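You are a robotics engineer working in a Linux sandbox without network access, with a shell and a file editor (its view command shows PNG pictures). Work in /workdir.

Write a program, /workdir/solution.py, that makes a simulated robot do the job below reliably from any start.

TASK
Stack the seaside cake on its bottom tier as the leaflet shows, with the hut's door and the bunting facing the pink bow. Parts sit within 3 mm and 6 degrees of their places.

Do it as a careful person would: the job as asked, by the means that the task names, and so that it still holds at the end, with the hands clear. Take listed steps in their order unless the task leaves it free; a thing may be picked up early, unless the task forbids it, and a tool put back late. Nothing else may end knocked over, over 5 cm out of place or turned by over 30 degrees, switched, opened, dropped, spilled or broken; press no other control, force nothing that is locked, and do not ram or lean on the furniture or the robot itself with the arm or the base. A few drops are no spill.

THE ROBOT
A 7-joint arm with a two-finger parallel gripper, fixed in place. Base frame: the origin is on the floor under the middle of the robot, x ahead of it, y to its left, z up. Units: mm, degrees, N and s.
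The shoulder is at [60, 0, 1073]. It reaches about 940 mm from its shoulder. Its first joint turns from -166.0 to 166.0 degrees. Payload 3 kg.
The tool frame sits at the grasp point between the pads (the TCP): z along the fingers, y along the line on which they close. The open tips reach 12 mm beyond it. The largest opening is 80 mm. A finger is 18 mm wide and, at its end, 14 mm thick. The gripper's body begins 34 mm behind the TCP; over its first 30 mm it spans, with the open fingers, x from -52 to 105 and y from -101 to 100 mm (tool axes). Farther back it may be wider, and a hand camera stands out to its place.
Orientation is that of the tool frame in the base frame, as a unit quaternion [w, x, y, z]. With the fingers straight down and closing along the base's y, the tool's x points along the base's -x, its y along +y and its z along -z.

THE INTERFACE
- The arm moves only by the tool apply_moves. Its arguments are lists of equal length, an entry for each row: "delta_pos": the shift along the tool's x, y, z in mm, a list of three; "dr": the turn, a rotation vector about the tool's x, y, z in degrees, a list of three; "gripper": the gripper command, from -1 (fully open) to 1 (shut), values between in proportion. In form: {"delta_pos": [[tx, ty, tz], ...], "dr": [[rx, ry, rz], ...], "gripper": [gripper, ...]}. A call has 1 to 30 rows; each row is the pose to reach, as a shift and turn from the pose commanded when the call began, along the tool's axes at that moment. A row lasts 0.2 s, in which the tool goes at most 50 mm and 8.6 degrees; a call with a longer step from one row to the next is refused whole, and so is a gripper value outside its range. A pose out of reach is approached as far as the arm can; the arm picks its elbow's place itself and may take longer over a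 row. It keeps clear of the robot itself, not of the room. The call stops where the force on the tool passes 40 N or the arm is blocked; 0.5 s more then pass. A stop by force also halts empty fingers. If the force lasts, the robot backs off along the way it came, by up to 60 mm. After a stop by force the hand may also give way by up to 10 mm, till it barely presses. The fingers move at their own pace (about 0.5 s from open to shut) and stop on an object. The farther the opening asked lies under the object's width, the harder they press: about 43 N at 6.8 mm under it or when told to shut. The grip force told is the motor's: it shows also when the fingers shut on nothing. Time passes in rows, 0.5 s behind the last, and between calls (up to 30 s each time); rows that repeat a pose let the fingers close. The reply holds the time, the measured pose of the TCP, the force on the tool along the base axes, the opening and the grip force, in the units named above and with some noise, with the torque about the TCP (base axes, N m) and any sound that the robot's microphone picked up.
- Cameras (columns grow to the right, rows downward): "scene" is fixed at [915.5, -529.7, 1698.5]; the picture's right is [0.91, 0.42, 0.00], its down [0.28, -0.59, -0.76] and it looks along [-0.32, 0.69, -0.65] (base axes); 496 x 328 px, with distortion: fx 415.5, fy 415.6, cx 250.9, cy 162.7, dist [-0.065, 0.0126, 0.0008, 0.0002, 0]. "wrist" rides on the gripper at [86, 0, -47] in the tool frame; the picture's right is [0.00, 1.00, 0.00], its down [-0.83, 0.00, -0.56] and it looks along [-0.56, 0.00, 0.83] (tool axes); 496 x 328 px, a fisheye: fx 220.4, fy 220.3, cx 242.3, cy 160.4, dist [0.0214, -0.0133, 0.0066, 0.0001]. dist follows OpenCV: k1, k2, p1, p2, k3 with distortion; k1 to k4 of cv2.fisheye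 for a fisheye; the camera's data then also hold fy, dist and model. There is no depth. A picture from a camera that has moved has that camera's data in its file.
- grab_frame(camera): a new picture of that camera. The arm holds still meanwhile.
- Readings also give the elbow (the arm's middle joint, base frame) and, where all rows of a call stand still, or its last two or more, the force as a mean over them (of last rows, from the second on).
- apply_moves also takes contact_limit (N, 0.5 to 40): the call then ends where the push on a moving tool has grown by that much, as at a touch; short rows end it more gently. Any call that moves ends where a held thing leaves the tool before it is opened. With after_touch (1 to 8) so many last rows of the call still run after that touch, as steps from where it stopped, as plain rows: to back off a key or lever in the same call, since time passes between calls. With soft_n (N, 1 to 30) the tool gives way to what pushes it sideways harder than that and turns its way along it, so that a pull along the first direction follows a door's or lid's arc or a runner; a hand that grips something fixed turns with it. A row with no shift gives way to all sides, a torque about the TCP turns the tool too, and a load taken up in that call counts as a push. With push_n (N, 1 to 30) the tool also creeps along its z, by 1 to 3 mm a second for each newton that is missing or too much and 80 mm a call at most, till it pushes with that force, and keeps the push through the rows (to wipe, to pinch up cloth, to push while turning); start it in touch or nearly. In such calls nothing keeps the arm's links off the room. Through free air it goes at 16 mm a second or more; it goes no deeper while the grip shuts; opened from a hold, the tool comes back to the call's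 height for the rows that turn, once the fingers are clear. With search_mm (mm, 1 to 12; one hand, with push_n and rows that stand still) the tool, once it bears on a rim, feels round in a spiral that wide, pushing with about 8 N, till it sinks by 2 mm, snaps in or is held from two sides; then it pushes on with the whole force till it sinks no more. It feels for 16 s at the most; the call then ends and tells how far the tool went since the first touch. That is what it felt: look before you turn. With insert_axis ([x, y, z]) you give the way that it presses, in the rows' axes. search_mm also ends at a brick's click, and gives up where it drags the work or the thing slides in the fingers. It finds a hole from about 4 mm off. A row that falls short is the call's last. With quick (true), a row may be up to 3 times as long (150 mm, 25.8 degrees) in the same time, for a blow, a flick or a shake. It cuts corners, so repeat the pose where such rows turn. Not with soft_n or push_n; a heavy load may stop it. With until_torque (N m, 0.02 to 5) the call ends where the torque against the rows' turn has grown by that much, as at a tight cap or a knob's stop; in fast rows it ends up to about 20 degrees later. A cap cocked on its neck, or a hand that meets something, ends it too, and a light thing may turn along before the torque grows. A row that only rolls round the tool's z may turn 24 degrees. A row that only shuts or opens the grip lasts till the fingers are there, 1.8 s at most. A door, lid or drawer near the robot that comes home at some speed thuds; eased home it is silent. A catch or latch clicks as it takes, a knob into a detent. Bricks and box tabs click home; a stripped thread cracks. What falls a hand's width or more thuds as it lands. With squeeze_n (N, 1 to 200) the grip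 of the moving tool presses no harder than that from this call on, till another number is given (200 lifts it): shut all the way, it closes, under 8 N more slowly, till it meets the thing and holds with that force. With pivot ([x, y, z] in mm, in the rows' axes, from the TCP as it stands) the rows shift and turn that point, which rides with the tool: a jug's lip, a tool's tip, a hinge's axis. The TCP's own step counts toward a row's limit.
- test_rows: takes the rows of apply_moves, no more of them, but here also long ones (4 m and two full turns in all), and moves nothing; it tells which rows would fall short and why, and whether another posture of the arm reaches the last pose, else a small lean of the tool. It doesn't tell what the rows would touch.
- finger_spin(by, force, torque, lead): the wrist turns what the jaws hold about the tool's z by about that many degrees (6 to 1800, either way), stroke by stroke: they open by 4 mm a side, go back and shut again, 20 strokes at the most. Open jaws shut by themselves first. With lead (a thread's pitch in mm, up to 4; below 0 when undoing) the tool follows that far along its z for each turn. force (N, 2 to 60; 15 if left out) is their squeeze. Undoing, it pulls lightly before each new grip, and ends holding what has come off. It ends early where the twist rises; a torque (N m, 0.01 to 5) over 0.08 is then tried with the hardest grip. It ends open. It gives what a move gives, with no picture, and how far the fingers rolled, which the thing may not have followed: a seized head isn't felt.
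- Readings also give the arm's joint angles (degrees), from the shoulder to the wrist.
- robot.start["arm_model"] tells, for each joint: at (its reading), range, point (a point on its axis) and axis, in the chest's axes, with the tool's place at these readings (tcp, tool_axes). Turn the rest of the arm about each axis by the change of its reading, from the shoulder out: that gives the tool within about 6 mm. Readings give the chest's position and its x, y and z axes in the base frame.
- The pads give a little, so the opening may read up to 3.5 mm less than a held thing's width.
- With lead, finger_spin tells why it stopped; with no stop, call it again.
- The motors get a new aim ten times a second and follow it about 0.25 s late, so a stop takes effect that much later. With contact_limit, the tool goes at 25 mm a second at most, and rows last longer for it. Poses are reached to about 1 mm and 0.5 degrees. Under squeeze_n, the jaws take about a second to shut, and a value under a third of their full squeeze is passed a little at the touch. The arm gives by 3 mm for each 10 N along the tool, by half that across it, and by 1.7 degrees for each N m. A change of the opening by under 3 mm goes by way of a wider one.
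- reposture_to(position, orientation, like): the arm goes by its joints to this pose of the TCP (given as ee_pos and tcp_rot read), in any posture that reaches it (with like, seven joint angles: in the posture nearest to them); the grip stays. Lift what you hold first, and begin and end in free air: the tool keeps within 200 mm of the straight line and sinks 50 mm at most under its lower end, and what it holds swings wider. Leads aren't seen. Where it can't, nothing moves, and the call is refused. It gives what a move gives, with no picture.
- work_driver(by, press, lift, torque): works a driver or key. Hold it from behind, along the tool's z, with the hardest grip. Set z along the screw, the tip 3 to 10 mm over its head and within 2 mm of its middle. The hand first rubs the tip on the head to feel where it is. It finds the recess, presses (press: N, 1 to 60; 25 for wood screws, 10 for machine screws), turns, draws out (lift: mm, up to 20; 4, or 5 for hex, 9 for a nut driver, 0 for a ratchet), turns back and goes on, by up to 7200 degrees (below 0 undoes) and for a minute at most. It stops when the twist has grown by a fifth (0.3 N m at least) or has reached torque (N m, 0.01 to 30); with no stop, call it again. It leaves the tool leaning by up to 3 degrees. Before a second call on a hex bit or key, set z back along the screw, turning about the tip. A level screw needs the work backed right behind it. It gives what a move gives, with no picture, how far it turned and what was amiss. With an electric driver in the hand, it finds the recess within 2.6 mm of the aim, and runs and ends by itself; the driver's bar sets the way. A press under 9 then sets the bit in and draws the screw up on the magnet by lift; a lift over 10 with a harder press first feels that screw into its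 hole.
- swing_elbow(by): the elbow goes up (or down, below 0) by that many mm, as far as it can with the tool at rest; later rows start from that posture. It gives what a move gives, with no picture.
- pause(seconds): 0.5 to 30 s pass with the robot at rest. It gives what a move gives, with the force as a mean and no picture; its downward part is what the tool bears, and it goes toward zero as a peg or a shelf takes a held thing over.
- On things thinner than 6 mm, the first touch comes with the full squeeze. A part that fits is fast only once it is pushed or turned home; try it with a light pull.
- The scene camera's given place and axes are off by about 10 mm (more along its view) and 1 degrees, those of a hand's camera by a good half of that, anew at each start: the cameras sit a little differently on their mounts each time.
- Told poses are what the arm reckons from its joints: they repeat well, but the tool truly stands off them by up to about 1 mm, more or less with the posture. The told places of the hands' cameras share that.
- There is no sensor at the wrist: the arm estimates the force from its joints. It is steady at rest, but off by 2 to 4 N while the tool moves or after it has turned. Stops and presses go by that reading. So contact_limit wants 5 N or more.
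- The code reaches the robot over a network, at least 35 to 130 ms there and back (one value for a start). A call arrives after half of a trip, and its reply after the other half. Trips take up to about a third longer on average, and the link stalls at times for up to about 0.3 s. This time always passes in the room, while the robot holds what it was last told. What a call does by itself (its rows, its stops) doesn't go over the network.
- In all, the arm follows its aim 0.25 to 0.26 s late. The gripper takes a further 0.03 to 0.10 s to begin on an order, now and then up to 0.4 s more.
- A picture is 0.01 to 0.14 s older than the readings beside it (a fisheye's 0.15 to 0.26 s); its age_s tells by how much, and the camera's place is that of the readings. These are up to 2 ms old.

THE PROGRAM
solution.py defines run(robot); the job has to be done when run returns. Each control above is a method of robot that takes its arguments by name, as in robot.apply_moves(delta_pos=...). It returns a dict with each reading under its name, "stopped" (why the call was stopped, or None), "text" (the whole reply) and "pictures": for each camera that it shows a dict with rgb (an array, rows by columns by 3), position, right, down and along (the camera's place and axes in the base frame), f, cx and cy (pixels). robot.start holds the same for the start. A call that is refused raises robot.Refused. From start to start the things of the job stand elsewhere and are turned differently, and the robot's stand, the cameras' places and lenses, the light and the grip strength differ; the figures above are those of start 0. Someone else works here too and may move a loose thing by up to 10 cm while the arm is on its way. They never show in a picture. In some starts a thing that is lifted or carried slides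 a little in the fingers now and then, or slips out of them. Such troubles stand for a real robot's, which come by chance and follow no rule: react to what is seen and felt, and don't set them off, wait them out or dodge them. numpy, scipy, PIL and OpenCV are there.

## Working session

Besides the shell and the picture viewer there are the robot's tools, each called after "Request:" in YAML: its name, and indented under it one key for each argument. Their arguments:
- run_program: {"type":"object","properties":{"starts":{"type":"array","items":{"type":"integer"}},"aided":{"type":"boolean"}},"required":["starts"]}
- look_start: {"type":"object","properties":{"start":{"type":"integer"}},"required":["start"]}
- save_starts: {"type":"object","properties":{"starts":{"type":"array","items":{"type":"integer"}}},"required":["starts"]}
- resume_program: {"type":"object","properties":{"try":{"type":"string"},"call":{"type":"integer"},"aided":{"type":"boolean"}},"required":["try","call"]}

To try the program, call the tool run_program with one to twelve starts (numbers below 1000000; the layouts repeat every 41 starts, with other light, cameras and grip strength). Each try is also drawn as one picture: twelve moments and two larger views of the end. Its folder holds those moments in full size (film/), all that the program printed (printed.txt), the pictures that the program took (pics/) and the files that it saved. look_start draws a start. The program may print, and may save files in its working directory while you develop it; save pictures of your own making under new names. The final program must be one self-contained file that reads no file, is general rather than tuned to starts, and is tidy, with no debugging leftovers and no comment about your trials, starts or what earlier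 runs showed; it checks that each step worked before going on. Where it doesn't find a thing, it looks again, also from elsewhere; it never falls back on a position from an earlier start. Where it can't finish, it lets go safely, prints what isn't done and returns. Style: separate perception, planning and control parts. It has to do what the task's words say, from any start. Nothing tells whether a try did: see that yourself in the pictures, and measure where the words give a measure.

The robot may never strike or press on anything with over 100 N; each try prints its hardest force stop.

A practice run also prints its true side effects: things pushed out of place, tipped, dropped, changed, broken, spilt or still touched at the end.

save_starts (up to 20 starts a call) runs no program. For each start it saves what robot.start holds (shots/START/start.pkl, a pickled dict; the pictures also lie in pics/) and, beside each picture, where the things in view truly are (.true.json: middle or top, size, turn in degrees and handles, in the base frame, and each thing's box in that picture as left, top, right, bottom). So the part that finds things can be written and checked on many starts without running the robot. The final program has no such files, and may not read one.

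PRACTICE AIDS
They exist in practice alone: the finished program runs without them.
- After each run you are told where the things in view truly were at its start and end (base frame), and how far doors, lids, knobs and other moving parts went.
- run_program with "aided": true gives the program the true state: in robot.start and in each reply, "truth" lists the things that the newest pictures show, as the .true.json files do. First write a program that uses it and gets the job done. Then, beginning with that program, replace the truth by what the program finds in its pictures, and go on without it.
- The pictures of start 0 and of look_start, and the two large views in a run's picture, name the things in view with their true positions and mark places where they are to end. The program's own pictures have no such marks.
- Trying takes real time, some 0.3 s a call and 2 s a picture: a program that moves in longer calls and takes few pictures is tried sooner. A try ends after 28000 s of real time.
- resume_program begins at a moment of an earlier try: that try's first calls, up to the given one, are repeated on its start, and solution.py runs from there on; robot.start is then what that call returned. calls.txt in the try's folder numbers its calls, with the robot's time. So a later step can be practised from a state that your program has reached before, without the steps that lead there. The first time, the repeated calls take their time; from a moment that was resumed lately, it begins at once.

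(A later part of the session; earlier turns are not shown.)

```bash
cd /workdir; cat src/h_job.py
```

```text
# ----------------------------------------------------------------------------
# Control: travelling and looking
# ----------------------------------------------------------------------------

class Pilot:
    """Takes the hand, and what it holds, from place to place, and keeps the scene up to date."""
    STOCK = [TOP_TIER, FOAM, RACK, PILLAR, PILLAR, PILLAR, PILLAR, PLATE, LEAFLET, ARCH, HUT, BALL]
    # Overviews: azimuth from the tier's, distance and height from the shoulder, and lean.
    SWEEPS = [[(-28, 420, 60, 0), (0, 420, 70, 12), (28, 420, 60, -8)],
              [(42, 600, 10, -6), (14, 640, 20, -6), (-14, 640, 20, -6), (-42, 600, 10, -6)],
              [(-45, 480, -90, 0), (-22, 480, -90, 0), (0, 400, -60, -10), (22, 480, -90, 0), (45, 480, -90, 0)]]
    # Looks at the tier that tell how the camera sits: azimuth from the tier's, lean, distance.
    GAUGING = [(95, 0, 200), (45, -24, 230), (0, 18, 220), (-45, -24, 280), (-95, 0, 200)]

    def __init__(self, robot):
        self.arm, self.planner, self.optics = Arm(robot), Planner(robot.start), Optics()
        self.shoulder = self.planner.kinematics.shoulder
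        self.first_view = View(robot.start["pictures"]["wrist"], self.arm.pose, self.arm.opening, self.optics)
        self.scene, self.held, self.in_hand = None, None, None

    def azimuth(self, point):
        return heading(point - self.shoulder)

    def relief(self):
        """What the hand must stay above; until the table has been seen, that is all below the shoulder."""
        if self.scene is None or any(thing.pose is None for thing in self.scene.all(LEAFLET)):
            return Relief(self.shoulder[2] - 60, [])
        return self.scene.relief(self.held)

    def check_hold(self):
        """Keeps a held part's pose up to date, and notices when it has left the fingers."""
        if self.held:
            self.held.pose = self.arm.pose @ self.in_hand
            if self.arm.empty:
                lost, self.held, self.held.pose = self.held, None, None
                raise Setback(f"the {lost.kind.name} slipped out of the fingers")

    def slide(self, target, step, settle=0, **options):
        arrived = self.arm.slide(target, step, settle, **options)
        self.check_hold()
        if not arrived:
            raise Setback(f"the arm was stopped: {self.arm.stopped}")

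    def travel(self, target):
        arm, kinematics = self.arm, self.planner.kinematics
        (start,), _ = kinematics.solve(arm.aim[None], arm.joints[None])
        (goal,), _ = kinematics.solve(target[None])
        load = carry(self.in_hand, self.held.kind.shape.skin) if self.held else None
        way = self.planner.route(start, goal, self.relief(), arm.opening, load)
        if way is None:
            raise Setback("there is no clear way for the arm")
        arm.follow([*kinematics.forward(way)[0][2:-1:2], target])
        self.check_hold()
        arrived = not arm.stopped and arm.take_posture(target, goal)
        self.check_hold()
        if not arrived:
            raise Setback(f"the arm didn't arrive: {arm.stopped}")

    def snap(self):
        self.slide(self.arm.aim, 1)
        return View(self.arm.picture(), self.arm.pose, self.arm.opening, self.optics)

    def visit(self, poses):
        """A view from each of the poses that there is, beginning at the nearer end."""
        poses, views = [pose for pose in poses if pose is not None], []
        ways = [np.linalg.norm(difference(self.arm.aim, pose) * (1, 1, 1, 5, 5, 5)) for pose in poses]
        for pose in poses if ways[:1] <= ways[-1:] else poses[::-1]:
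            self.travel(pose)
            views.append(self.snap())
        return views

    def overviews(self, azimuth, stations):
        relief = self.relief()
        return self.visit([self.planner.overview(azimuth + aside, *rest, relief) for aside, *rest in stations])

    def close_views(self, target, wishes, ignoring=None):
        mount, relief = inverse(self.first_view.tool) @ self.first_view.pose, self.relief()
        sight = relief if ignoring is None else self.scene.relief(ignoring)
        azimuth = self.azimuth(target)
        return self.visit([self.planner.close_view(mount, target, (azimuth + aside, *rest), relief, sight)
                           for aside, *rest in wishes])

    def first_sight_of_tier(self):
        pose, start = tier_from_holes(self.first_view), self.azimuth(self.arm.aim[:3, 3])
        for aside, reach in itertools.product((0, 40, -40, 80, -80), (420, 560)):
            if pose is None:
                pose = next(map(tier_from_holes, self.overviews(start + aside, [(0, reach, 60, 0)])), None)
        if pose is None:
            raise Setback("the bottom tier is nowhere to be seen")
        return pose

    def gauge(self, views):
        """Learns the camera's seat and colour cast from views of the bare tier; returns the tier's pose."""
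        pairs = [(view, pose) for view in views if (pose := tier_from_holes(view)) is not None]
        if len(pairs) < 3:
            raise Setback("the bottom tier wasn't seen well enough")
        views, sightings = zip(*pairs)
        self.optics.cast = colour_cast(views, sightings)
        pose, scatter = calibrate(views, sightings)
        if scatter > 1:
            raise Setback("the views of the bottom tier disagree")
        return tier_front(views, pose)

    def survey(self):
        """Finds the tier, the table and everything on it, and gauges the camera."""
        self.scene = None
        views = self.overviews(self.azimuth(self.first_sight_of_tier()[:3, 3]), self.SWEEPS[0])
        tier = self.gauge(views)
        scene = self.scene = Scene(tier, table_outline(views, tier))
        scene.things += [Thing(kind) for kind in self.STOCK]
        self.find_missing(views, needed=[LEAFLET])
        close = self.close_views(tier[:3, 3] + TIER_TOP * Z, self.GAUGING)
        better = self.gauge(close + views)
        scene.table = better[2, 3]
        for thing in scene.present():
            thing.pose = shift(*(better - tier)[:3, 3]) @ thing.pose
        scene.tier.pose = better
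        for thing in scene.present(scene.tier):
            thing.pose = scene.refined(thing, views + close, thing.pose)
        self.find_missing(views + close)

    def find_missing(self, views=(), needed=PARTS):
        """Looks in the views for things whose place isn't known, and from elsewhere for those of the needed kinds."""
        scene, sweeps = self.scene, iter(self.SWEEPS)
        while True:
            for thing in scene.things:
                if thing.pose is None and views:
                    scene.locate(thing, views)
            missing = [thing.kind.name for thing in scene.things if thing.pose is None and thing.kind in needed]
            if not missing:
                return
            stations = next(sweeps, None)
            if stations is None:
                raise Setback(f"the {missing[0]} is nowhere to be seen")
            views = self.overviews(self.azimuth(scene.tier.middle), stations)

    def watch(self, things, views):
        """Looks anew for those of the things that the views show to have been moved."""
        moved = [thing for thing in things if thing.pose is not None and self.scene.gone_from(thing, views)]
        for thing in moved:
            thing.pose = None
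        if moved:
            self.find_missing(views)
            raise Setback(f"the {moved[0].kind.name} isn't where it was")

    def inspect(self, thing, loose):
        """Measures a thing's pose from two sides, with an eye on the other loose things."""
        views = self.close_views(thing.middle, [(aside, 0, 150 + thing.kind.shape.radius) for aside in (45, -45)], thing)
        self.watch(loose, views)
        if not views or not self.scene.locate(thing, views):
            thing.pose = None
            raise Setback(f"the {thing.kind.name} isn't where it was")


# ----------------------------------------------------------------------------
# Control: the job
# ----------------------------------------------------------------------------

class Builder:
    ROUNDS = 36
    # Sideways offsets in the tool's axes for one try after another at a close fit.
    PECKS = [(0, 0), (0, 0), (0.8, 0), (-0.8, 0), (0, 0.7), (0, -0.7), (1.6, 0), (-1.6, 0),
             (0.9, 0.9), (-0.9, -0.9), (0.9, -0.9), (-0.9, 0.9), (2.4, 0), (-2.4, 0)]

    def __init__(self, robot):
        self.pilot = Pilot(robot)
        self.arm, self.planner = self.pilot.arm, self.pilot.planner
        self.seats, self.places = [], []

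    @property
    def scene(self):
        return self.pilot.scene

    def loose(self):
        placed = [seat.filled for seat in self.seats]
        return [thing for thing in self.scene.things if thing.kind not in (TIER, LEAFLET) and thing not in placed]

    def build(self):
        """Works through the leaflet; returns the names of the parts that aren't in their places."""
        for _ in range(self.ROUNDS):
            open_seats = [seat for seat in self.seats if not seat.filled]
            try:
                if not self.seats:
                    self.pilot.survey()
                    self.seats = recipe(self.scene)
                elif open_seats:
                    self.fill([seat for seat in open_seats if seat.kind is open_seats[0].kind])
                else:
                    self.review()
                    break
            except Setback as setback:
                print(f"Setback: {setback}.")
        self.stand_down()
        return [seat.kind.name for seat in self.seats if not seat.filled] if self.seats else ["whole cake"]

    def review(self):
        """Looks the cake over from two sides."""
        views = self.pilot.close_views(self.scene.tier.pose[:3, 3] + 170 * Z, [(aside, 12, 300) for aside in (40, -40)])
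        for seat in self.seats:
            if self.scene.gone_from(seat.filled, views):
                seat.filled = None
                raise Setback(f"the {seat.kind.name} has left its place")

    def stand_down(self):
        """Puts down what is still held and takes the hand well clear."""
        pilot, arm = self.pilot, self.arm
        with suppress(Setback):
            if pilot.held:
                any(map(self.place, self.places[1:]))
        with suppress(Setback):
            if pilot.held:
                arm.press(arm.aim[2, 3] - self.scene.table, 8)
                self.let_go()
            if self.scene:
                pilot.overviews(pilot.azimuth(self.scene.tier.middle), [(-30, 380, 110, 0)])

    def fill(self, seats):
        """Brings a part to one of these seats, or to a rest if it has to be gripped anew first."""
        pilot, scene, kind = self.pilot, self.scene, seats[0].kind
        if not pilot.held:
            self.arm.set_jaws(self.arm.WIDEST)
            pilot.find_missing()
            thing = min((thing for thing in self.loose() if thing.kind is kind),
                        key=lambda thing: np.linalg.norm(thing.middle - pilot.shoulder))
            pilot.inspect(thing, self.loose())
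            for seat in seats:
                if seat.holds(thing):
                    seat.filled = thing
                    return
            grip, self.places = self.planner.transfer(scene, thing, seats)
            if grip is None:
                raise Setback(f"there is no way to take hold of the {kind.name}")
            self.pick(thing, grip)
        if not any(map(self.place, self.places)):
            raise Setback(f"the {kind.name} can't be put down as it is held")

    def pick(self, thing, grip):
        pilot, arm, scene = self.pilot, self.arm, self.scene
        pilot.travel(thing.pose @ grip.pose @ shift(z=-Planner.APPROACH))
        arm.set_jaws(grip.width + 20)
        views = [pilot.snap()]
        pilot.watch(self.loose(), views)
        pose = scene.fitted(thing, views, (1, 1, 0.3, 0.3, 0.3, 0.5))
        if scene.support(thing, views, pose) < 0.45 or np.linalg.norm((pose - thing.pose)[:3, 3]) > 3:
            raise Setback(f"the {thing.kind.name} isn't where it was")
        thing.pose, above = pose, arm.aim
        planned = pose @ grip.pose
        try:
            pilot.slide(planned, 5, 1, contact_limit=8)
            arm.set_jaws(0)
            if arm.empty or abs(arm.opening - grip.width) > 5:
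                raise Setback(f"the fingers didn't close on the {thing.kind.name}")
        except Setback:
            arm.set_jaws(grip.width + 20)
            arm.slide(above, 12)
            raise
        pilot.held = thing
        pilot.in_hand = nudge(difference(arm.pose, planned) * (1, 0, 1, 0, 1, 0)) @ inverse(grip.pose)
        pilot.slide(shift(z=40) @ arm.aim, 8)

    def sight(self, seat):
        """Measures the held part and its base in one picture."""
        pilot, scene, thing = self.pilot, self.scene, self.pilot.held
        views = [pilot.snap()]
        tool = views[0].tool
        near = scene.fitted(thing, views, (0.6, 0.8, 0.4, 1, 1, 1.5), frame=tool)
        far = scene.fitted(thing, views, (5, 1, 5, 2, 6, 4), frame=tool, blurs=(12, 8, 5, 3, 2, 1.5, 1, 0.7))
        slid = scene.support(thing, views, far) > scene.support(thing, views, near) + 0.08
        thing.pose = far if slid else near
        pilot.in_hand = inverse(tool) @ thing.pose
        if seat.base and thing.kind is not PLATE:
            seat.base.pose = scene.fitted(seat.base, views, (1, 1, 0.05, 0.02, 0.02, 0.5))

    def feel_for_pegs(self, goal):
        """Turns the plate's goal so that its hidden pegs meet the pillars.

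        Half a scallop from the right turn the pegs land on the pillars' rims; farther off they pass them by.
        """
        def lands(angle):
            tool = goal @ turn(Z, angle * PLATE.period) @ inverse(self.pilot.in_hand)
            self.pilot.slide(shift(z=PLATE.peg + 6) @ tool, 6)
            landed = self.arm.press(PLATE.peg + 3, 6)
            self.pilot.slide(shift(z=PLATE.peg + 6) @ tool, 6)
            return landed

        scallops = {(True, True): 0, (True, False): -1, (False, True): 1, (False, False): 2}[lands(-0.5), lands(0.5)]
        if scallops and not lands(1.5 * np.sign(scallops)):
            raise Setback("the plate's pegs weren't felt on the pillars")
        return goal @ turn(Z, scallops * PLATE.period)

    def place(self, seats):
        """Lowers the held part into one of the seats and lets go; tells whether that could be done."""
        pilot, arm, thing = self.pilot, self.arm, self.pilot.held
        kind = thing.kind
        (cost, seat, goal), = self.planner.placings(inverse(pilot.in_hand)[None], seats, pilot.relief(), arm.opening)
        if not np.isfinite(cost):
            return False
        spin, depth = inverse(seat.pose) @ goal, seat.depth

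        def tool_for(height, aside=(0, 0)):
            tool = shift(z=depth + height) @ seat.pose @ spin @ inverse(pilot.in_hand)
            return shift(*(aside[0] * np.cross(tool[:3, 1], -Z) + aside[1] * tool[:3, 1])) @ tool

        pilot.travel(tool_for(28))
        self.sight(seat)
        for attempt, peck in enumerate(self.PECKS):
            pilot.slide(tool_for(10, (0, 8 * (kind is ARCH))), 6)
            self.sight(seat)
            if kind is PLATE and seat.base and attempt == 0:
                spin = inverse(seat.pose) @ self.feel_for_pegs(seat.pose @ spin)
            pilot.slide(tool_for(7, peck), 5)
            arm.line_up(tool_for(3, peck), pilot.in_hand[:3, 3], 0.3 if depth else 2)
            pilot.check_hold()
            arm.press(depth + 8, 12 if depth and kind is not ARCH else 8)
            pilot.check_hold()
            if thing.pose[2, 3] - seat.pose[2, 3] < (2.5 if depth else 5):
                self.let_go()
                if seat.base:
                    self.confirm(thing, seat, seat.pose @ spin)
                return True
            pilot.slide(shift(z=seat.pose[2, 3] + depth + 8 - thing.pose[2, 3]) @ arm.aim, 5)
        return False

    def let_go(self):
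        self.arm.set_jaws(self.arm.opening + 12)
        self.pilot.held = None
        self.pilot.slide(self.arm.aim @ shift(z=-50), 8)

    def confirm(self, thing, seat, expected):
        """Looks whether the part that was let go sits in its seat."""
        views = [self.pilot.snap()]
        thing.pose = self.scene.fitted(thing, views, (1, 1, 0.05, 0.05, 0.05, 2), expected, frame=seat.pose)
        if thing.kind is ARCH:
            thing.pose = self.scene.fitted(thing, views, (0.3, 0.3, 0.05, 3, 0.3, 1), expected, frame=seat.pose)
        if self.scene.support(thing, views) < 0.45 or not seat.holds(thing):
            raise Setback(f"the {thing.kind.name} doesn't sit in its place")
        seat.filled = thing


def run(robot):
    undone = Builder(robot).build()
    print(f"Not done: {', '.join(undone)}." if undone else "The cake is stacked.")
```

Request:
run_program:
  starts: [44,52,66,80]
  aided: true

```text
start 44: the program crashed; ended at 146 s after 81 calls; force stops 0; side effects: none; picture: runs/021_start44/film.png
truly, at the start (base frame, mm): bottom tier middle [209.0, 578.0, 780.0], turned -11.0 degrees; cake pillar middle [-27.0, 513.0, 801.0], turned 0.0 degrees; cake pillar middle [37.0, 513.0, 801.0], turned 0.0 degrees; cake pillar middle [-27.0, 577.0, 801.0], turned 0.0 degrees; cake pillar middle [37.0, 577.0, 801.0], turned 0.0 degrees; separator plate middle [-34.0, 695.0, 763.0], turned 4.0 degrees; top tier middle [385.0, 813.0, 796.0], turned 127.0 degrees; beach hut middle [600.0, 487.0, 775.0], turned 3.0 degrees; beach ball middle [397.0, 606.0, 762.0], turned 27.0 degrees; bunting arch middle [485.0, 596.0, 799.0], turned 0.0 degrees
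truly, at the end (base frame, mm): bottom tier middle [209.0, 578.0, 780.0], turned -11.0 degrees; cake pillar middle [-27.0, 513.0, 801.0], turned 0.0 degrees; cake pillar middle [37.0, 513.0, 801.0], turned 0.0 degrees; cake pillar middle [-27.0, 577.0, 801.0], turned 0.0 degrees; cake pillar middle [37.0, 577.0, 801.0], turned 0.0 degrees; separator plate middle [-34.0, 695.0, 763.0], turned 4.0 degrees; top tier middle [385.0, 813.0, 796.0], turned 127.0 degrees; beach hut middle [209.0, 577.0, 839.0], turned -11.0 degrees; beach ball middle [394.0, 524.0, 753.0], turned 139.0 degrees; bunting arch middle [485.0, 596.0, 799.0], turned 0.0 degrees
Traceback (most recent call last):
  File "solution.py", line 1631, in run
    undone = Builder(robot).build()
  File "solution.py", line 1477, in build
    self.fill([seat for seat in open_seats if seat.kind is open_seats[0].kind])
    ~~~~~~~~~^^^^^^^^^^^^^^^^^^^^^^^^^^^^^^^^^^^^^^^^^^^^^^^^^^^^^^^^^^^^^^^^^^
  File "solution.py", line 1524, in fill
    if not any(map(self.place, self.places)):
           ~~~^^^^^^^^^^^^^^^^^^^^^^^^^^^^^^
  File "solution.py", line 1645, in new
    r = old(self, *a, **k)
  File "solution.py", line 1594, in place
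    pilot.travel(tool_for(28))
    ~~~~~~~~~~~~^^^^^^^^^^^^^^
  File "solution.py", line 1343, in travel
    self.check_hold()
    ~~~~~~~~~~~~~~~^^
  File "solution.py", line 1325, in check_hold
    lost, self.held, self.held.pose = self.held, None, None
                     ^^^^^^^^^^^^^^
AttributeError: 'NoneType' object has no attribute 'pose' and no __dict__ for setting new attributes

start 52: the program ran to its end; ended at 561 s after 356 calls; force stops 0; side effects: none; picture: runs/021_start52/film.png
truly, at the start (base frame, mm): bottom tier middle [636.0, 285.0, 780.0], turned -48.0 degrees; cake pillar middle [379.0, 417.0, 801.0], turned -45.0 degrees; cake pillar middle [424.0, 372.0, 801.0], turned -45.0 degrees; cake pillar middle [424.0, 462.0, 801.0], turned -45.0 degrees; cake pillar middle [470.0, 417.0, 801.0], turned -45.0 degrees; separator plate middle [460.0, 602.0, 763.0], turned -72.0 degrees; top tier middle [910.0, 221.0, 796.0], turned 100.0 degrees; beach hut middle [666.0, 55.0, 775.0], turned 85.0 degrees; beach ball middle [761.0, -22.0, 762.0], turned 88.0 degrees; bunting arch middle [800.0, 114.0, 799.0], turned -45.0 degrees
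truly, at the end (base frame, mm): bottom tier middle [636.0, 285.0, 780.0], turned -48.0 degrees; cake pillar middle [690.0, 282.0, 839.0], turned -48.0 degrees; cake pillar middle [582.0, 287.0, 839.0], turned -46.0 degrees; cake pillar middle [634.0, 231.0, 839.0], turned 50.0 degrees; separator plate middle [636.0, 285.0, 911.0], turned -48.0 degrees; top tier middle [637.0, 285.0, 957.0], turned 132.0 degrees; beach hut middle [637.0, 285.0, 839.0], turned -48.0 degrees; beach ball middle [683.0, 234.0, 824.0], turned 147.0 degrees; bunting arch middle [637.0, 286.0, 998.0], turned -48.0 degrees
The cake is stacked.

start 66: the program ran to its end; ended at 619 s after 367 calls; force stops 0; side effects: none; picture: runs/021_start66/film.png
truly, at the start (base frame, mm): bottom tier middle [225.0, 666.0, 780.0], turned 0.0 degrees; cake pillar middle [-27.0, 563.0, 801.0], turned 0.0 degrees; cake pillar middle [37.0, 563.0, 801.0], turned 0.0 degrees; cake pillar middle [-27.0, 627.0, 801.0], turned 0.0 degrees; cake pillar middle [37.0, 627.0, 801.0], turned 0.0 degrees; separator plate middle [-4.0, 785.0, 763.0], turned 92.0 degrees; top tier middle [411.0, 752.0, 796.0], turned 166.0 degrees; beach hut middle [439.0, 477.0, 760.0], turned 106.0 degrees; beach ball middle [291.0, 515.0, 762.0], turned -50.0 degrees; bunting arch middle [485.0, 646.0, 799.0], turned 0.0 degrees
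truly, at the end (base frame, mm): bottom tier middle [227.0, 666.0, 780.0], turned 0.0 degrees; cake pillar middle [188.0, 704.0, 839.0], turned 92.0 degrees; cake pillar middle [188.0, 628.0, 839.0], turned 1.0 degrees; cake pillar middle [265.0, 628.0, 839.0], turned 90.0 degrees; separator plate middle [226.0, 666.0, 911.0], turned 90.0 degrees; top tier middle [226.0, 667.0, 957.0], turned -180.0 degrees; beach hut middle [227.0, 666.0, 839.0], turned 0.0 degrees; beach ball middle [295.0, 666.0, 824.0], turned -91.0 degrees; bunting arch middle [226.0, 669.0, 997.0], turned 0.0 degrees
Setback: the bunting arch doesn't sit in its place.
The cake is stacked.

start 80: the program ran to its end; ended at 523 s after 351 calls; force stops 0; side effects: none; picture: runs/021_start80/film.png
truly, at the start (base frame, mm): bottom tier middle [486.0, 392.0, 780.0], turned -36.0 degrees; cake pillar middle [237.0, 488.0, 801.0], turned -45.0 degrees; cake pillar middle [283.0, 443.0, 801.0], turned -45.0 degrees; cake pillar middle [283.0, 533.0, 801.0], turned -45.0 degrees; cake pillar middle [328.0, 488.0, 801.0], turned -45.0 degrees; separator plate middle [382.0, 648.0, 763.0], turned 55.0 degrees; top tier middle [802.0, 282.0, 796.0], turned 159.0 degrees; beach hut middle [590.0, 293.0, 757.0], turned 14.0 degrees; beach ball middle [491.0, 140.0, 762.0], turned -98.0 degrees; bunting arch middle [658.0, 185.0, 799.0], turned -45.0 degrees
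truly, at the end (base frame, mm): bottom tier middle [486.0, 392.0, 780.0], turned -36.0 degrees; cake pillar middle [237.0, 488.0, 801.0], turned -45.0 degrees; cake pillar middle [283.0, 443.0, 801.0], turned -45.0 degrees; cake pillar middle [283.0, 533.0, 801.0], turned -45.0 degrees; cake pillar middle [328.0, 488.0, 801.0], turned -45.0 degrees; separator plate middle [382.0, 648.0, 763.0], turned 55.0 degrees; top tier middle [802.0, 282.0, 796.0], turned 159.0 degrees; beach hut middle [590.0, 293.0, 757.0], turned 14.0 degrees; beach ball middle [491.0, 140.0, 762.0], turned -98.0 degrees; bunting arch middle [658.0, 185.0, 799.0], turned -45.0 degrees
Setback: there is no way to take hold of the beach hut.
Setback: there is no way to take hold of the beach hut.
Setback: there is no way to take hold of the beach hut.
Setback: there is no way to take hold of the beach hut.
Setback: there is no way to take hold of the beach hut.
Setback: there is no way to take hold of the beach hut.
Setback: there is no way to take hold of the beach hut.
Setback: there is no way to take hold of the beach hut.
Setback: there is no way to take hold of the beach hut.
Setback: there is no way to take hold of the beach hut.
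Setback: there is no way to take hold of the beach hut.
Setback: there is no way to take hold of the beach hut.
Setback: there is no way to take hold of the beach hut.
Setback: there is no way to take hold of the beach hut.
Setback: there is no way to take hold of the beach hut.
Setback: there is no way to take hold of the beach hut.
Setback: there is no way to take hold of the beach hut.
Setback: there is no way to take hold of the beach hut.
Setback: there is no way to take hold of the beach hut.
Setback: there is no way to take hold of the beach hut.
Setback: there is no way to take hold of the beach hut.
Setback: there is no way to take hold of the beach hut.
Setback: there is no way to take hold of the beach hut.
Setback: there is no way to take hold of the beach hut.
Setback: there is no way to take hold of the beach hut.
Setback: there is no way to take hold of the beach hut.
Setback: there is no way to take hold of the beach hut.
Setback: there is no way to take hold of the beach hut.
Setback: there is no way to take hold of the beach hut.
Setback: there is no way to take hold of the beach hut.
Setback: there is no way to take hold of the beach hut.
Setback: there is no way to take hold of the beach hut.
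Setback: there is no way to take hold of the beach hut.
Setback: there is no way to take hold of the beach hut.
Setback: there is no way to take hold of the beach hut.
Not done: beach hut, beach ball, cake pillar, cake pillar, cake pillar, cake pillar, separator plate, top tier, bunting arch.
```

```bash
cd /workdir/runs; cat 021_start44/trace.txt | cut -c1-260; tail -8 021_start44/calls.txt | cut -c1-400
```

```text
  12.4 gauge p[208.3 577.9 738.8] y-10.7 t0.0 [-2.77 -0.14  1.09 -0.08 -0.05 -0.15] [0.01 0.01]
  12.4 locate top tier [0, 1, 2] True p[385.2 813.2 738.8] y-54.5 t0.0 0.79 ERR [ 0.2  0.2 -1.2] y-2 t0 8.3s
  12.4 locate foam block [0, 1, 2] True p[484.9 560.1 738.8] y-0.3 t0.0 0.82  1.8s
  12.4 locate pillar block [0, 1, 2] True p[  4.4 544.8 738.8] y0.1 t0.0 0.80  1.9s
  12.4 locate cake pillar [0, 1, 2] True p[-27.5 512.6 742.9] y0.2 t0.3 0.78 ERR [-0.7 -0.3 -0.3] y0 t0 1.8s
  12.4 locate cake pillar [0, 1, 2] True p[ 37.  512.3 742.8] y-0.7 t0.7 0.80 ERR [-0.5 -0.2 -0.5] y-1 t0 1.5s
  12.4 locate cake pillar [0, 1, 2] True p[ 36.6 576.7 742.6] y-0.2 t0.3 0.72 ERR [-0.6 -0.  -0.7] y-0 t0 1.2s
  12.4 locate cake pillar [0, 1, 2] True p[-27.5 576.9 743.1] y-0.7 t0.2 0.71 ERR [-0.7 -0.2 -0.2] y-1 t0 1.0s
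  12.4 locate separator plate [0, 1, 2] True p[-34.  694.7 738.8] y-130.7 t0.0 0.84 ERR [-0.  -0.3 -0.7] y0 t0 4.2s
  12.4 locate leaflet [0, 1, 2] True p[-92.8 917.7 738.8] y-1.1 t0.0 0.83  2.3s
  12.4 locate bunting arch [0, 1, 2] True p[485.2 599.  743.4] y0.2 t2.4 0.84 ERR [ 0.5  0.7 -1. ] y0 t2 1.5s
  12.4 locate beach hut [0, 1, 2] False None False  4.0s
  12.4 locate beach ball [0, 1, 2] True p[398.6 606.9 738.8] y111.9 t0.0 0.69 ERR [ 1.7  0.9 -0.7] y-5 t0 4.7s
  52.5 gauge p[208.9 577.  740.3] y-10.7 t0.0 [-4.55 -0.87  0.53 -0.21  0.06 -0.05] [0.01 0.01]
  52.5 locate beach hut [0, 1, 2, 3, 4, 5, 6, 7] True p[600.  486.4 740.3] y4.5 t0.0 0.77 ERR [ 0.  -0.7  0.6] y1 t0 5.6s
  75.8 locate beach hut [8, 9] True p[600.1 485.9 740.3] y3.3 t0.0 0.80 ERR [ 0.1 -1.1  0.5] y0 t0 1.4s
  75.8 grasp beach hut 1 (0.0, 32, 'lean 0') 0.4s
  93.5 picked beach hut v 10 w 31.7
  98.6 sight 11 hand [ 0.3 -0.1 -0.2 -0.  -1.7 -0. ] 0.64 base [-0.3  0.3  0.  -0. ] 0.92 w 31.7 ERR [-1.   0.2  0.9] y1 t0
 101.1 sight 12 hand [ 0.1  0.1 -0.2  0.1 -0.5  0.1] 0.61 base [-0.   0.   0.1  0.1] 0.90 w 31.7 ERR [-0.4  0.2  1.2] y0 t2
 106.4 press 24 12 False went 21.9 side [-0.4  0.4] [-1.2, -0.2, 2.6]
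 110.7 released beach hut v 13 [ 0.  -0.2 -0.  -0.  -0.   0. ] 0.86 ERR [-0.4  0.2  0.7] y0 t0
 121.6 locate beach ball [14, 15] True p[397.3 605.6 740.3] y117.3 t0.0 0.85 ERR [ 0.3 -0.4  0.8] y0 t0 3.0s
 121.6 grasp beach ball 1 (4, 28, 'lean 6') 0.7s
 140.4 picked beach ball v 16 w 26.2
 145.9    follow stopped in row 23: the held thing left the tool; the commanded pose is now the measured one {'heard': 'thud', 'stopped in row 23': 'the held thing left the tool; the commanded pose is now the measured one'} [308.4, 579.0, 897.0] w 0.0
74 129.7 s reposture_to
75 131.4 s apply_moves
76 132.2 s apply_moves
77 132.3 s grab_frame
78 136.3 s apply_moves
79 138.5 s apply_moves
80 140.4 s apply_moves
81 145.9 s apply_moves
```

View /workdir/runs/021_start44/film.png

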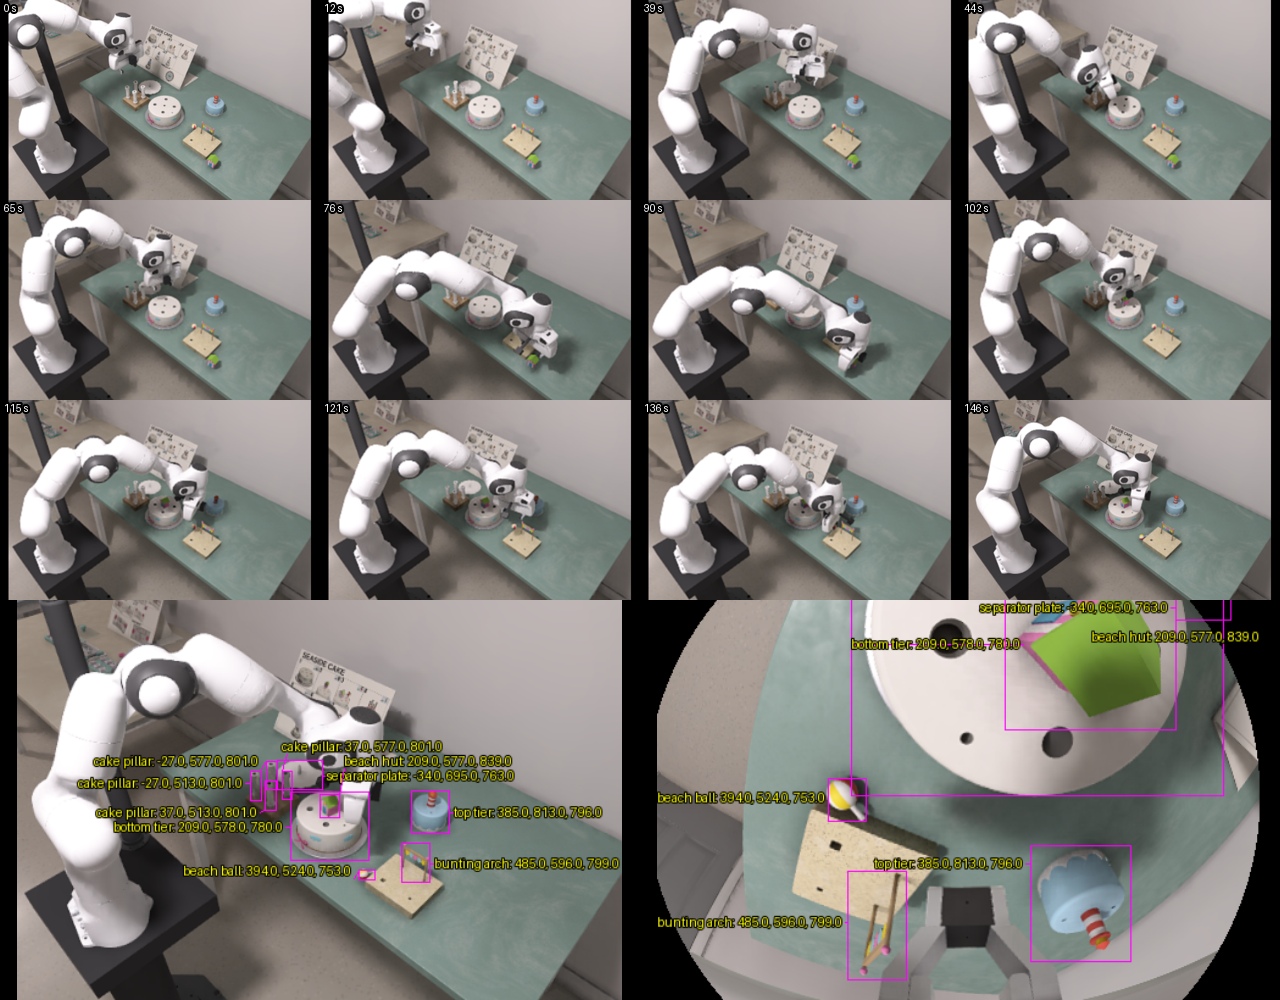

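```bash
cd /workdir/runs; head -32 021_start80/trace.txt | cut -c1-260; echo; grep -v locate 021_start66/trace.txt | tail -22 | cut -c1-260
```

```text
  14.7 gauge p[486.1 392.2 739.6] y-35.6 t0.0 [ 0.49  4.77 -2.05 -0.29  0.03  0.28] [0.06 0.02]
  14.7 locate top tier [0, 1, 2] True p[803.  282.6 739.6] y158.9 t0.0 0.81 ERR [ 1.   0.6 -0.4] y-0 t0 9.2s
  14.7 locate foam block [0, 1, 2] True p[633.2 159.4 739.6] y-45.0 t0.0 0.77  2.0s
  14.7 locate pillar block [0, 1, 2] True p[282.9 488.4 739.6] y44.7 t0.0 0.71  2.1s
  14.7 locate cake pillar [0, 1, 2] True p[282.6 442.9 743.1] y44.6 t0.4 0.80 ERR [-0.5  0.3 -0.2] y-0 t0 1.7s
  14.7 locate cake pillar [0, 1, 2] True p[327.6 488.4 743.3] y45.1 t0.2 0.78 ERR [-0.4  0.6  0. ] y0 t0 1.6s
  14.7 locate cake pillar [0, 1, 2] True p[236.5 488.4 743.1] y44.8 t0.4 0.77 ERR [-0.4  0.7 -0.2] y-0 t0 1.1s
  14.7 locate cake pillar [0, 1, 2] True p[281.9 534.7 742.9] y44.8 t0.3 0.73 ERR [-0.9  1.5 -0.4] y-0 t0 1.0s
  14.7 locate separator plate [0, 1, 2] True p[382.6 647.4 739.6] y-80.5 t0.0 0.81 ERR [ 0.6 -0.6  0.1] y-0 t0 4.5s
  14.7 locate leaflet [0, 1, 2] True p[642.  740.9 739.7] y-55.8 t0.0 0.77  1.9s
  14.7 locate bunting arch [0, 1, 2] True p[658.3 188.9 762.7] y137.9 t10.6 0.54 ERR [-8.6 -0.8 17.4] y-177 t2 5.8s
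  14.7 locate beach hut [0, 1, 2] True p[599.5 258.1 755.8] y13.9 t89.3 0.70 ERR [ 1.  -0.7 -0.7] y-0 t86 3.7s
  14.7 locate beach ball [0, 1, 2] True p[491.9 139.7 739.6] y-8.8 t0.0 0.74 ERR [ 0.9 -0.3  0.1] y-1 t0 1.9s
  56.9 gauge p[484.8 391.2 739.7] y-35.6 t0.0 [-1.06  3.03 -2.01 -0.36  0.21  0.29] [0.06 0.02]
  75.7 locate beach hut [8, 9] True p[597.6 259.  754.6] y14.2 t86.2 0.80 ERR [-1.   0.1 -0. ] y0 t86 1.8s
  75.7 grasp beach hut 1 None 0.1s
  75.7 grasp beach hut 1 None 0.0s
  75.7 SETBACK there is no way to take hold of the beach hut v 9
  89.0 locate beach hut [10, 11] True p[597.4 258.9 754.7] y14.1 t86.2 0.79 ERR [-1.2  0.   0. ] y0 t86 1.5s
  89.0 grasp beach hut 1 None 0.1s
  89.0 grasp beach hut 1 None 0.0s
  89.0 SETBACK there is no way to take hold of the beach hut v 11
 102.0 locate beach hut [12, 13] True p[597.4 259.  754.4] y14.1 t86.2 0.80 ERR [-1.2  0.1 -0.2] y0 t86 1.8s
 102.0 grasp beach hut 1 None 0.1s
 102.0 grasp beach hut 1 None 0.0s
 102.0 SETBACK there is no way to take hold of the beach hut v 13
 115.6 locate beach hut [14, 15] True p[597.5 259.  754.3] y14.1 t86.2 0.81 ERR [-1.1  0.1 -0.4] y0 t86 2.0s
 115.6 grasp beach hut 1 None 0.2s
 115.6 grasp beach hut 1 None 0.0s
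 115.6 SETBACK there is no way to take hold of the beach hut v 15
 129.2 locate beach hut [16, 17] True p[597.5 258.9 754.5] y14.2 t86.3 0.80 ERR [-1.1 -0.  -0.2] y0 t86 1.7s
 129.2 grasp beach hut 1 None 0.1s

 422.4 grasp separator plate 1 (0.0, 12, 'lean 6') 1.3s
 441.3 picked separator plate v 46 w 11.8
 447.1 sight 47 hand [-0.3 -0.2  0.2 -0.   0.1  0.1] 0.61 base [ 0. -0.  0.  0.] 0.74 w 11.8 ERR [ 0.4 -0.3  0.6] y-0 t0
 449.4 sight 48 hand [ 0.4  0.3 -0.  -0.   0.   0. ] 0.66 base [ 0. -0.  0.  0.] 0.78 w 11.8 ERR [-0.1 -0.3  0.4] y-0 t0
 452.8 press 12 6 False went 11.8 side [0.4 0.3] [1.9, -0.9, 1.1]
 457.1 press 12 6 False went 12.5 side [ 0.3 -0.1] [1.3, -3.6, 0.0]
 461.6    follow stopped in row 6: the force on the tool changed by as much as was asked; the commanded pose now lies on the row's line, as far along as the tool got {'stopped in row 6': "the force on the tool changed by as much as was asked; the commanded pos
 461.6 press 12 6 True went 6.8 side [ 0.  -0.1] [1.1, 1.6, 2.4]
 468.7 press 17 12 False went 12.7 side [-0.1  0.2] [2.0, -1.8, 7.1]
 473.2 released separator plate v 49 [-0.4 -0.2 -0.  -0.   0.  45.1] 0.66 ERR [ 0.5 -0.6  2. ] y-0 t0
 484.4 grasp top tier 1 (0.0, 21.5, 'lean 18') 0.4s
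 508.8 picked top tier v 52 w 21.9
 514.3 sight 53 hand [ 0.2  0.   0.2  0.   0.1 -0.1] 0.88 base [0.2 0.1 0.  0. ] 0.55 w 21.9 ERR [ 0.9 -1.   1.2] y0 t0
 516.7 sight 54 hand [ 0.1 -0.3  0.2  0.  -0.1 -0. ] 0.88 base [-0.2  0.2  0.  -0. ] 0.54 w 21.9 ERR [ 0.4 -0.6  1.4] y0 t0
 526.4 press 41.5 12 False went 36.7 side [0.1 0.7] [-2.2, -1.6, 7.2]
 531.3 released top tier v 55 [ 0.1  1.1 -0.  -0.   0.   0.1] 0.75 ERR [ 0.4 -0.2  2. ] y0 t0
 549.8 grasp bunting arch 1 (0.0, 4, 'lean 2') 0.2s
 568.2 picked bunting arch v 58 w 4.2
 574.1 sight 59 hand [ 0.1 -0.2  0.1 -0.2  0.   0. ] 0.80 base [-0.7 -0.4 -0.  -0. ] 0.74 w 4.2 ERR [ 0.3 -0.   1. ] y0 t0
 576.8 sight 60 hand [ 0.2 -0.4  0.   0.1  0.  -0. ] 0.82 base [ 0.1 -0.2 -0.  -0.1] 0.70 w 4.2 ERR [ 0.4 -0.6  0.8] y0 t0
 585.3 press 28 8 False went 24.2 side [0.3 0. ] [-1.1, -0.3, 6.6]
 589.8 SETBACK the bunting arch doesn't sit in its place v 61
```

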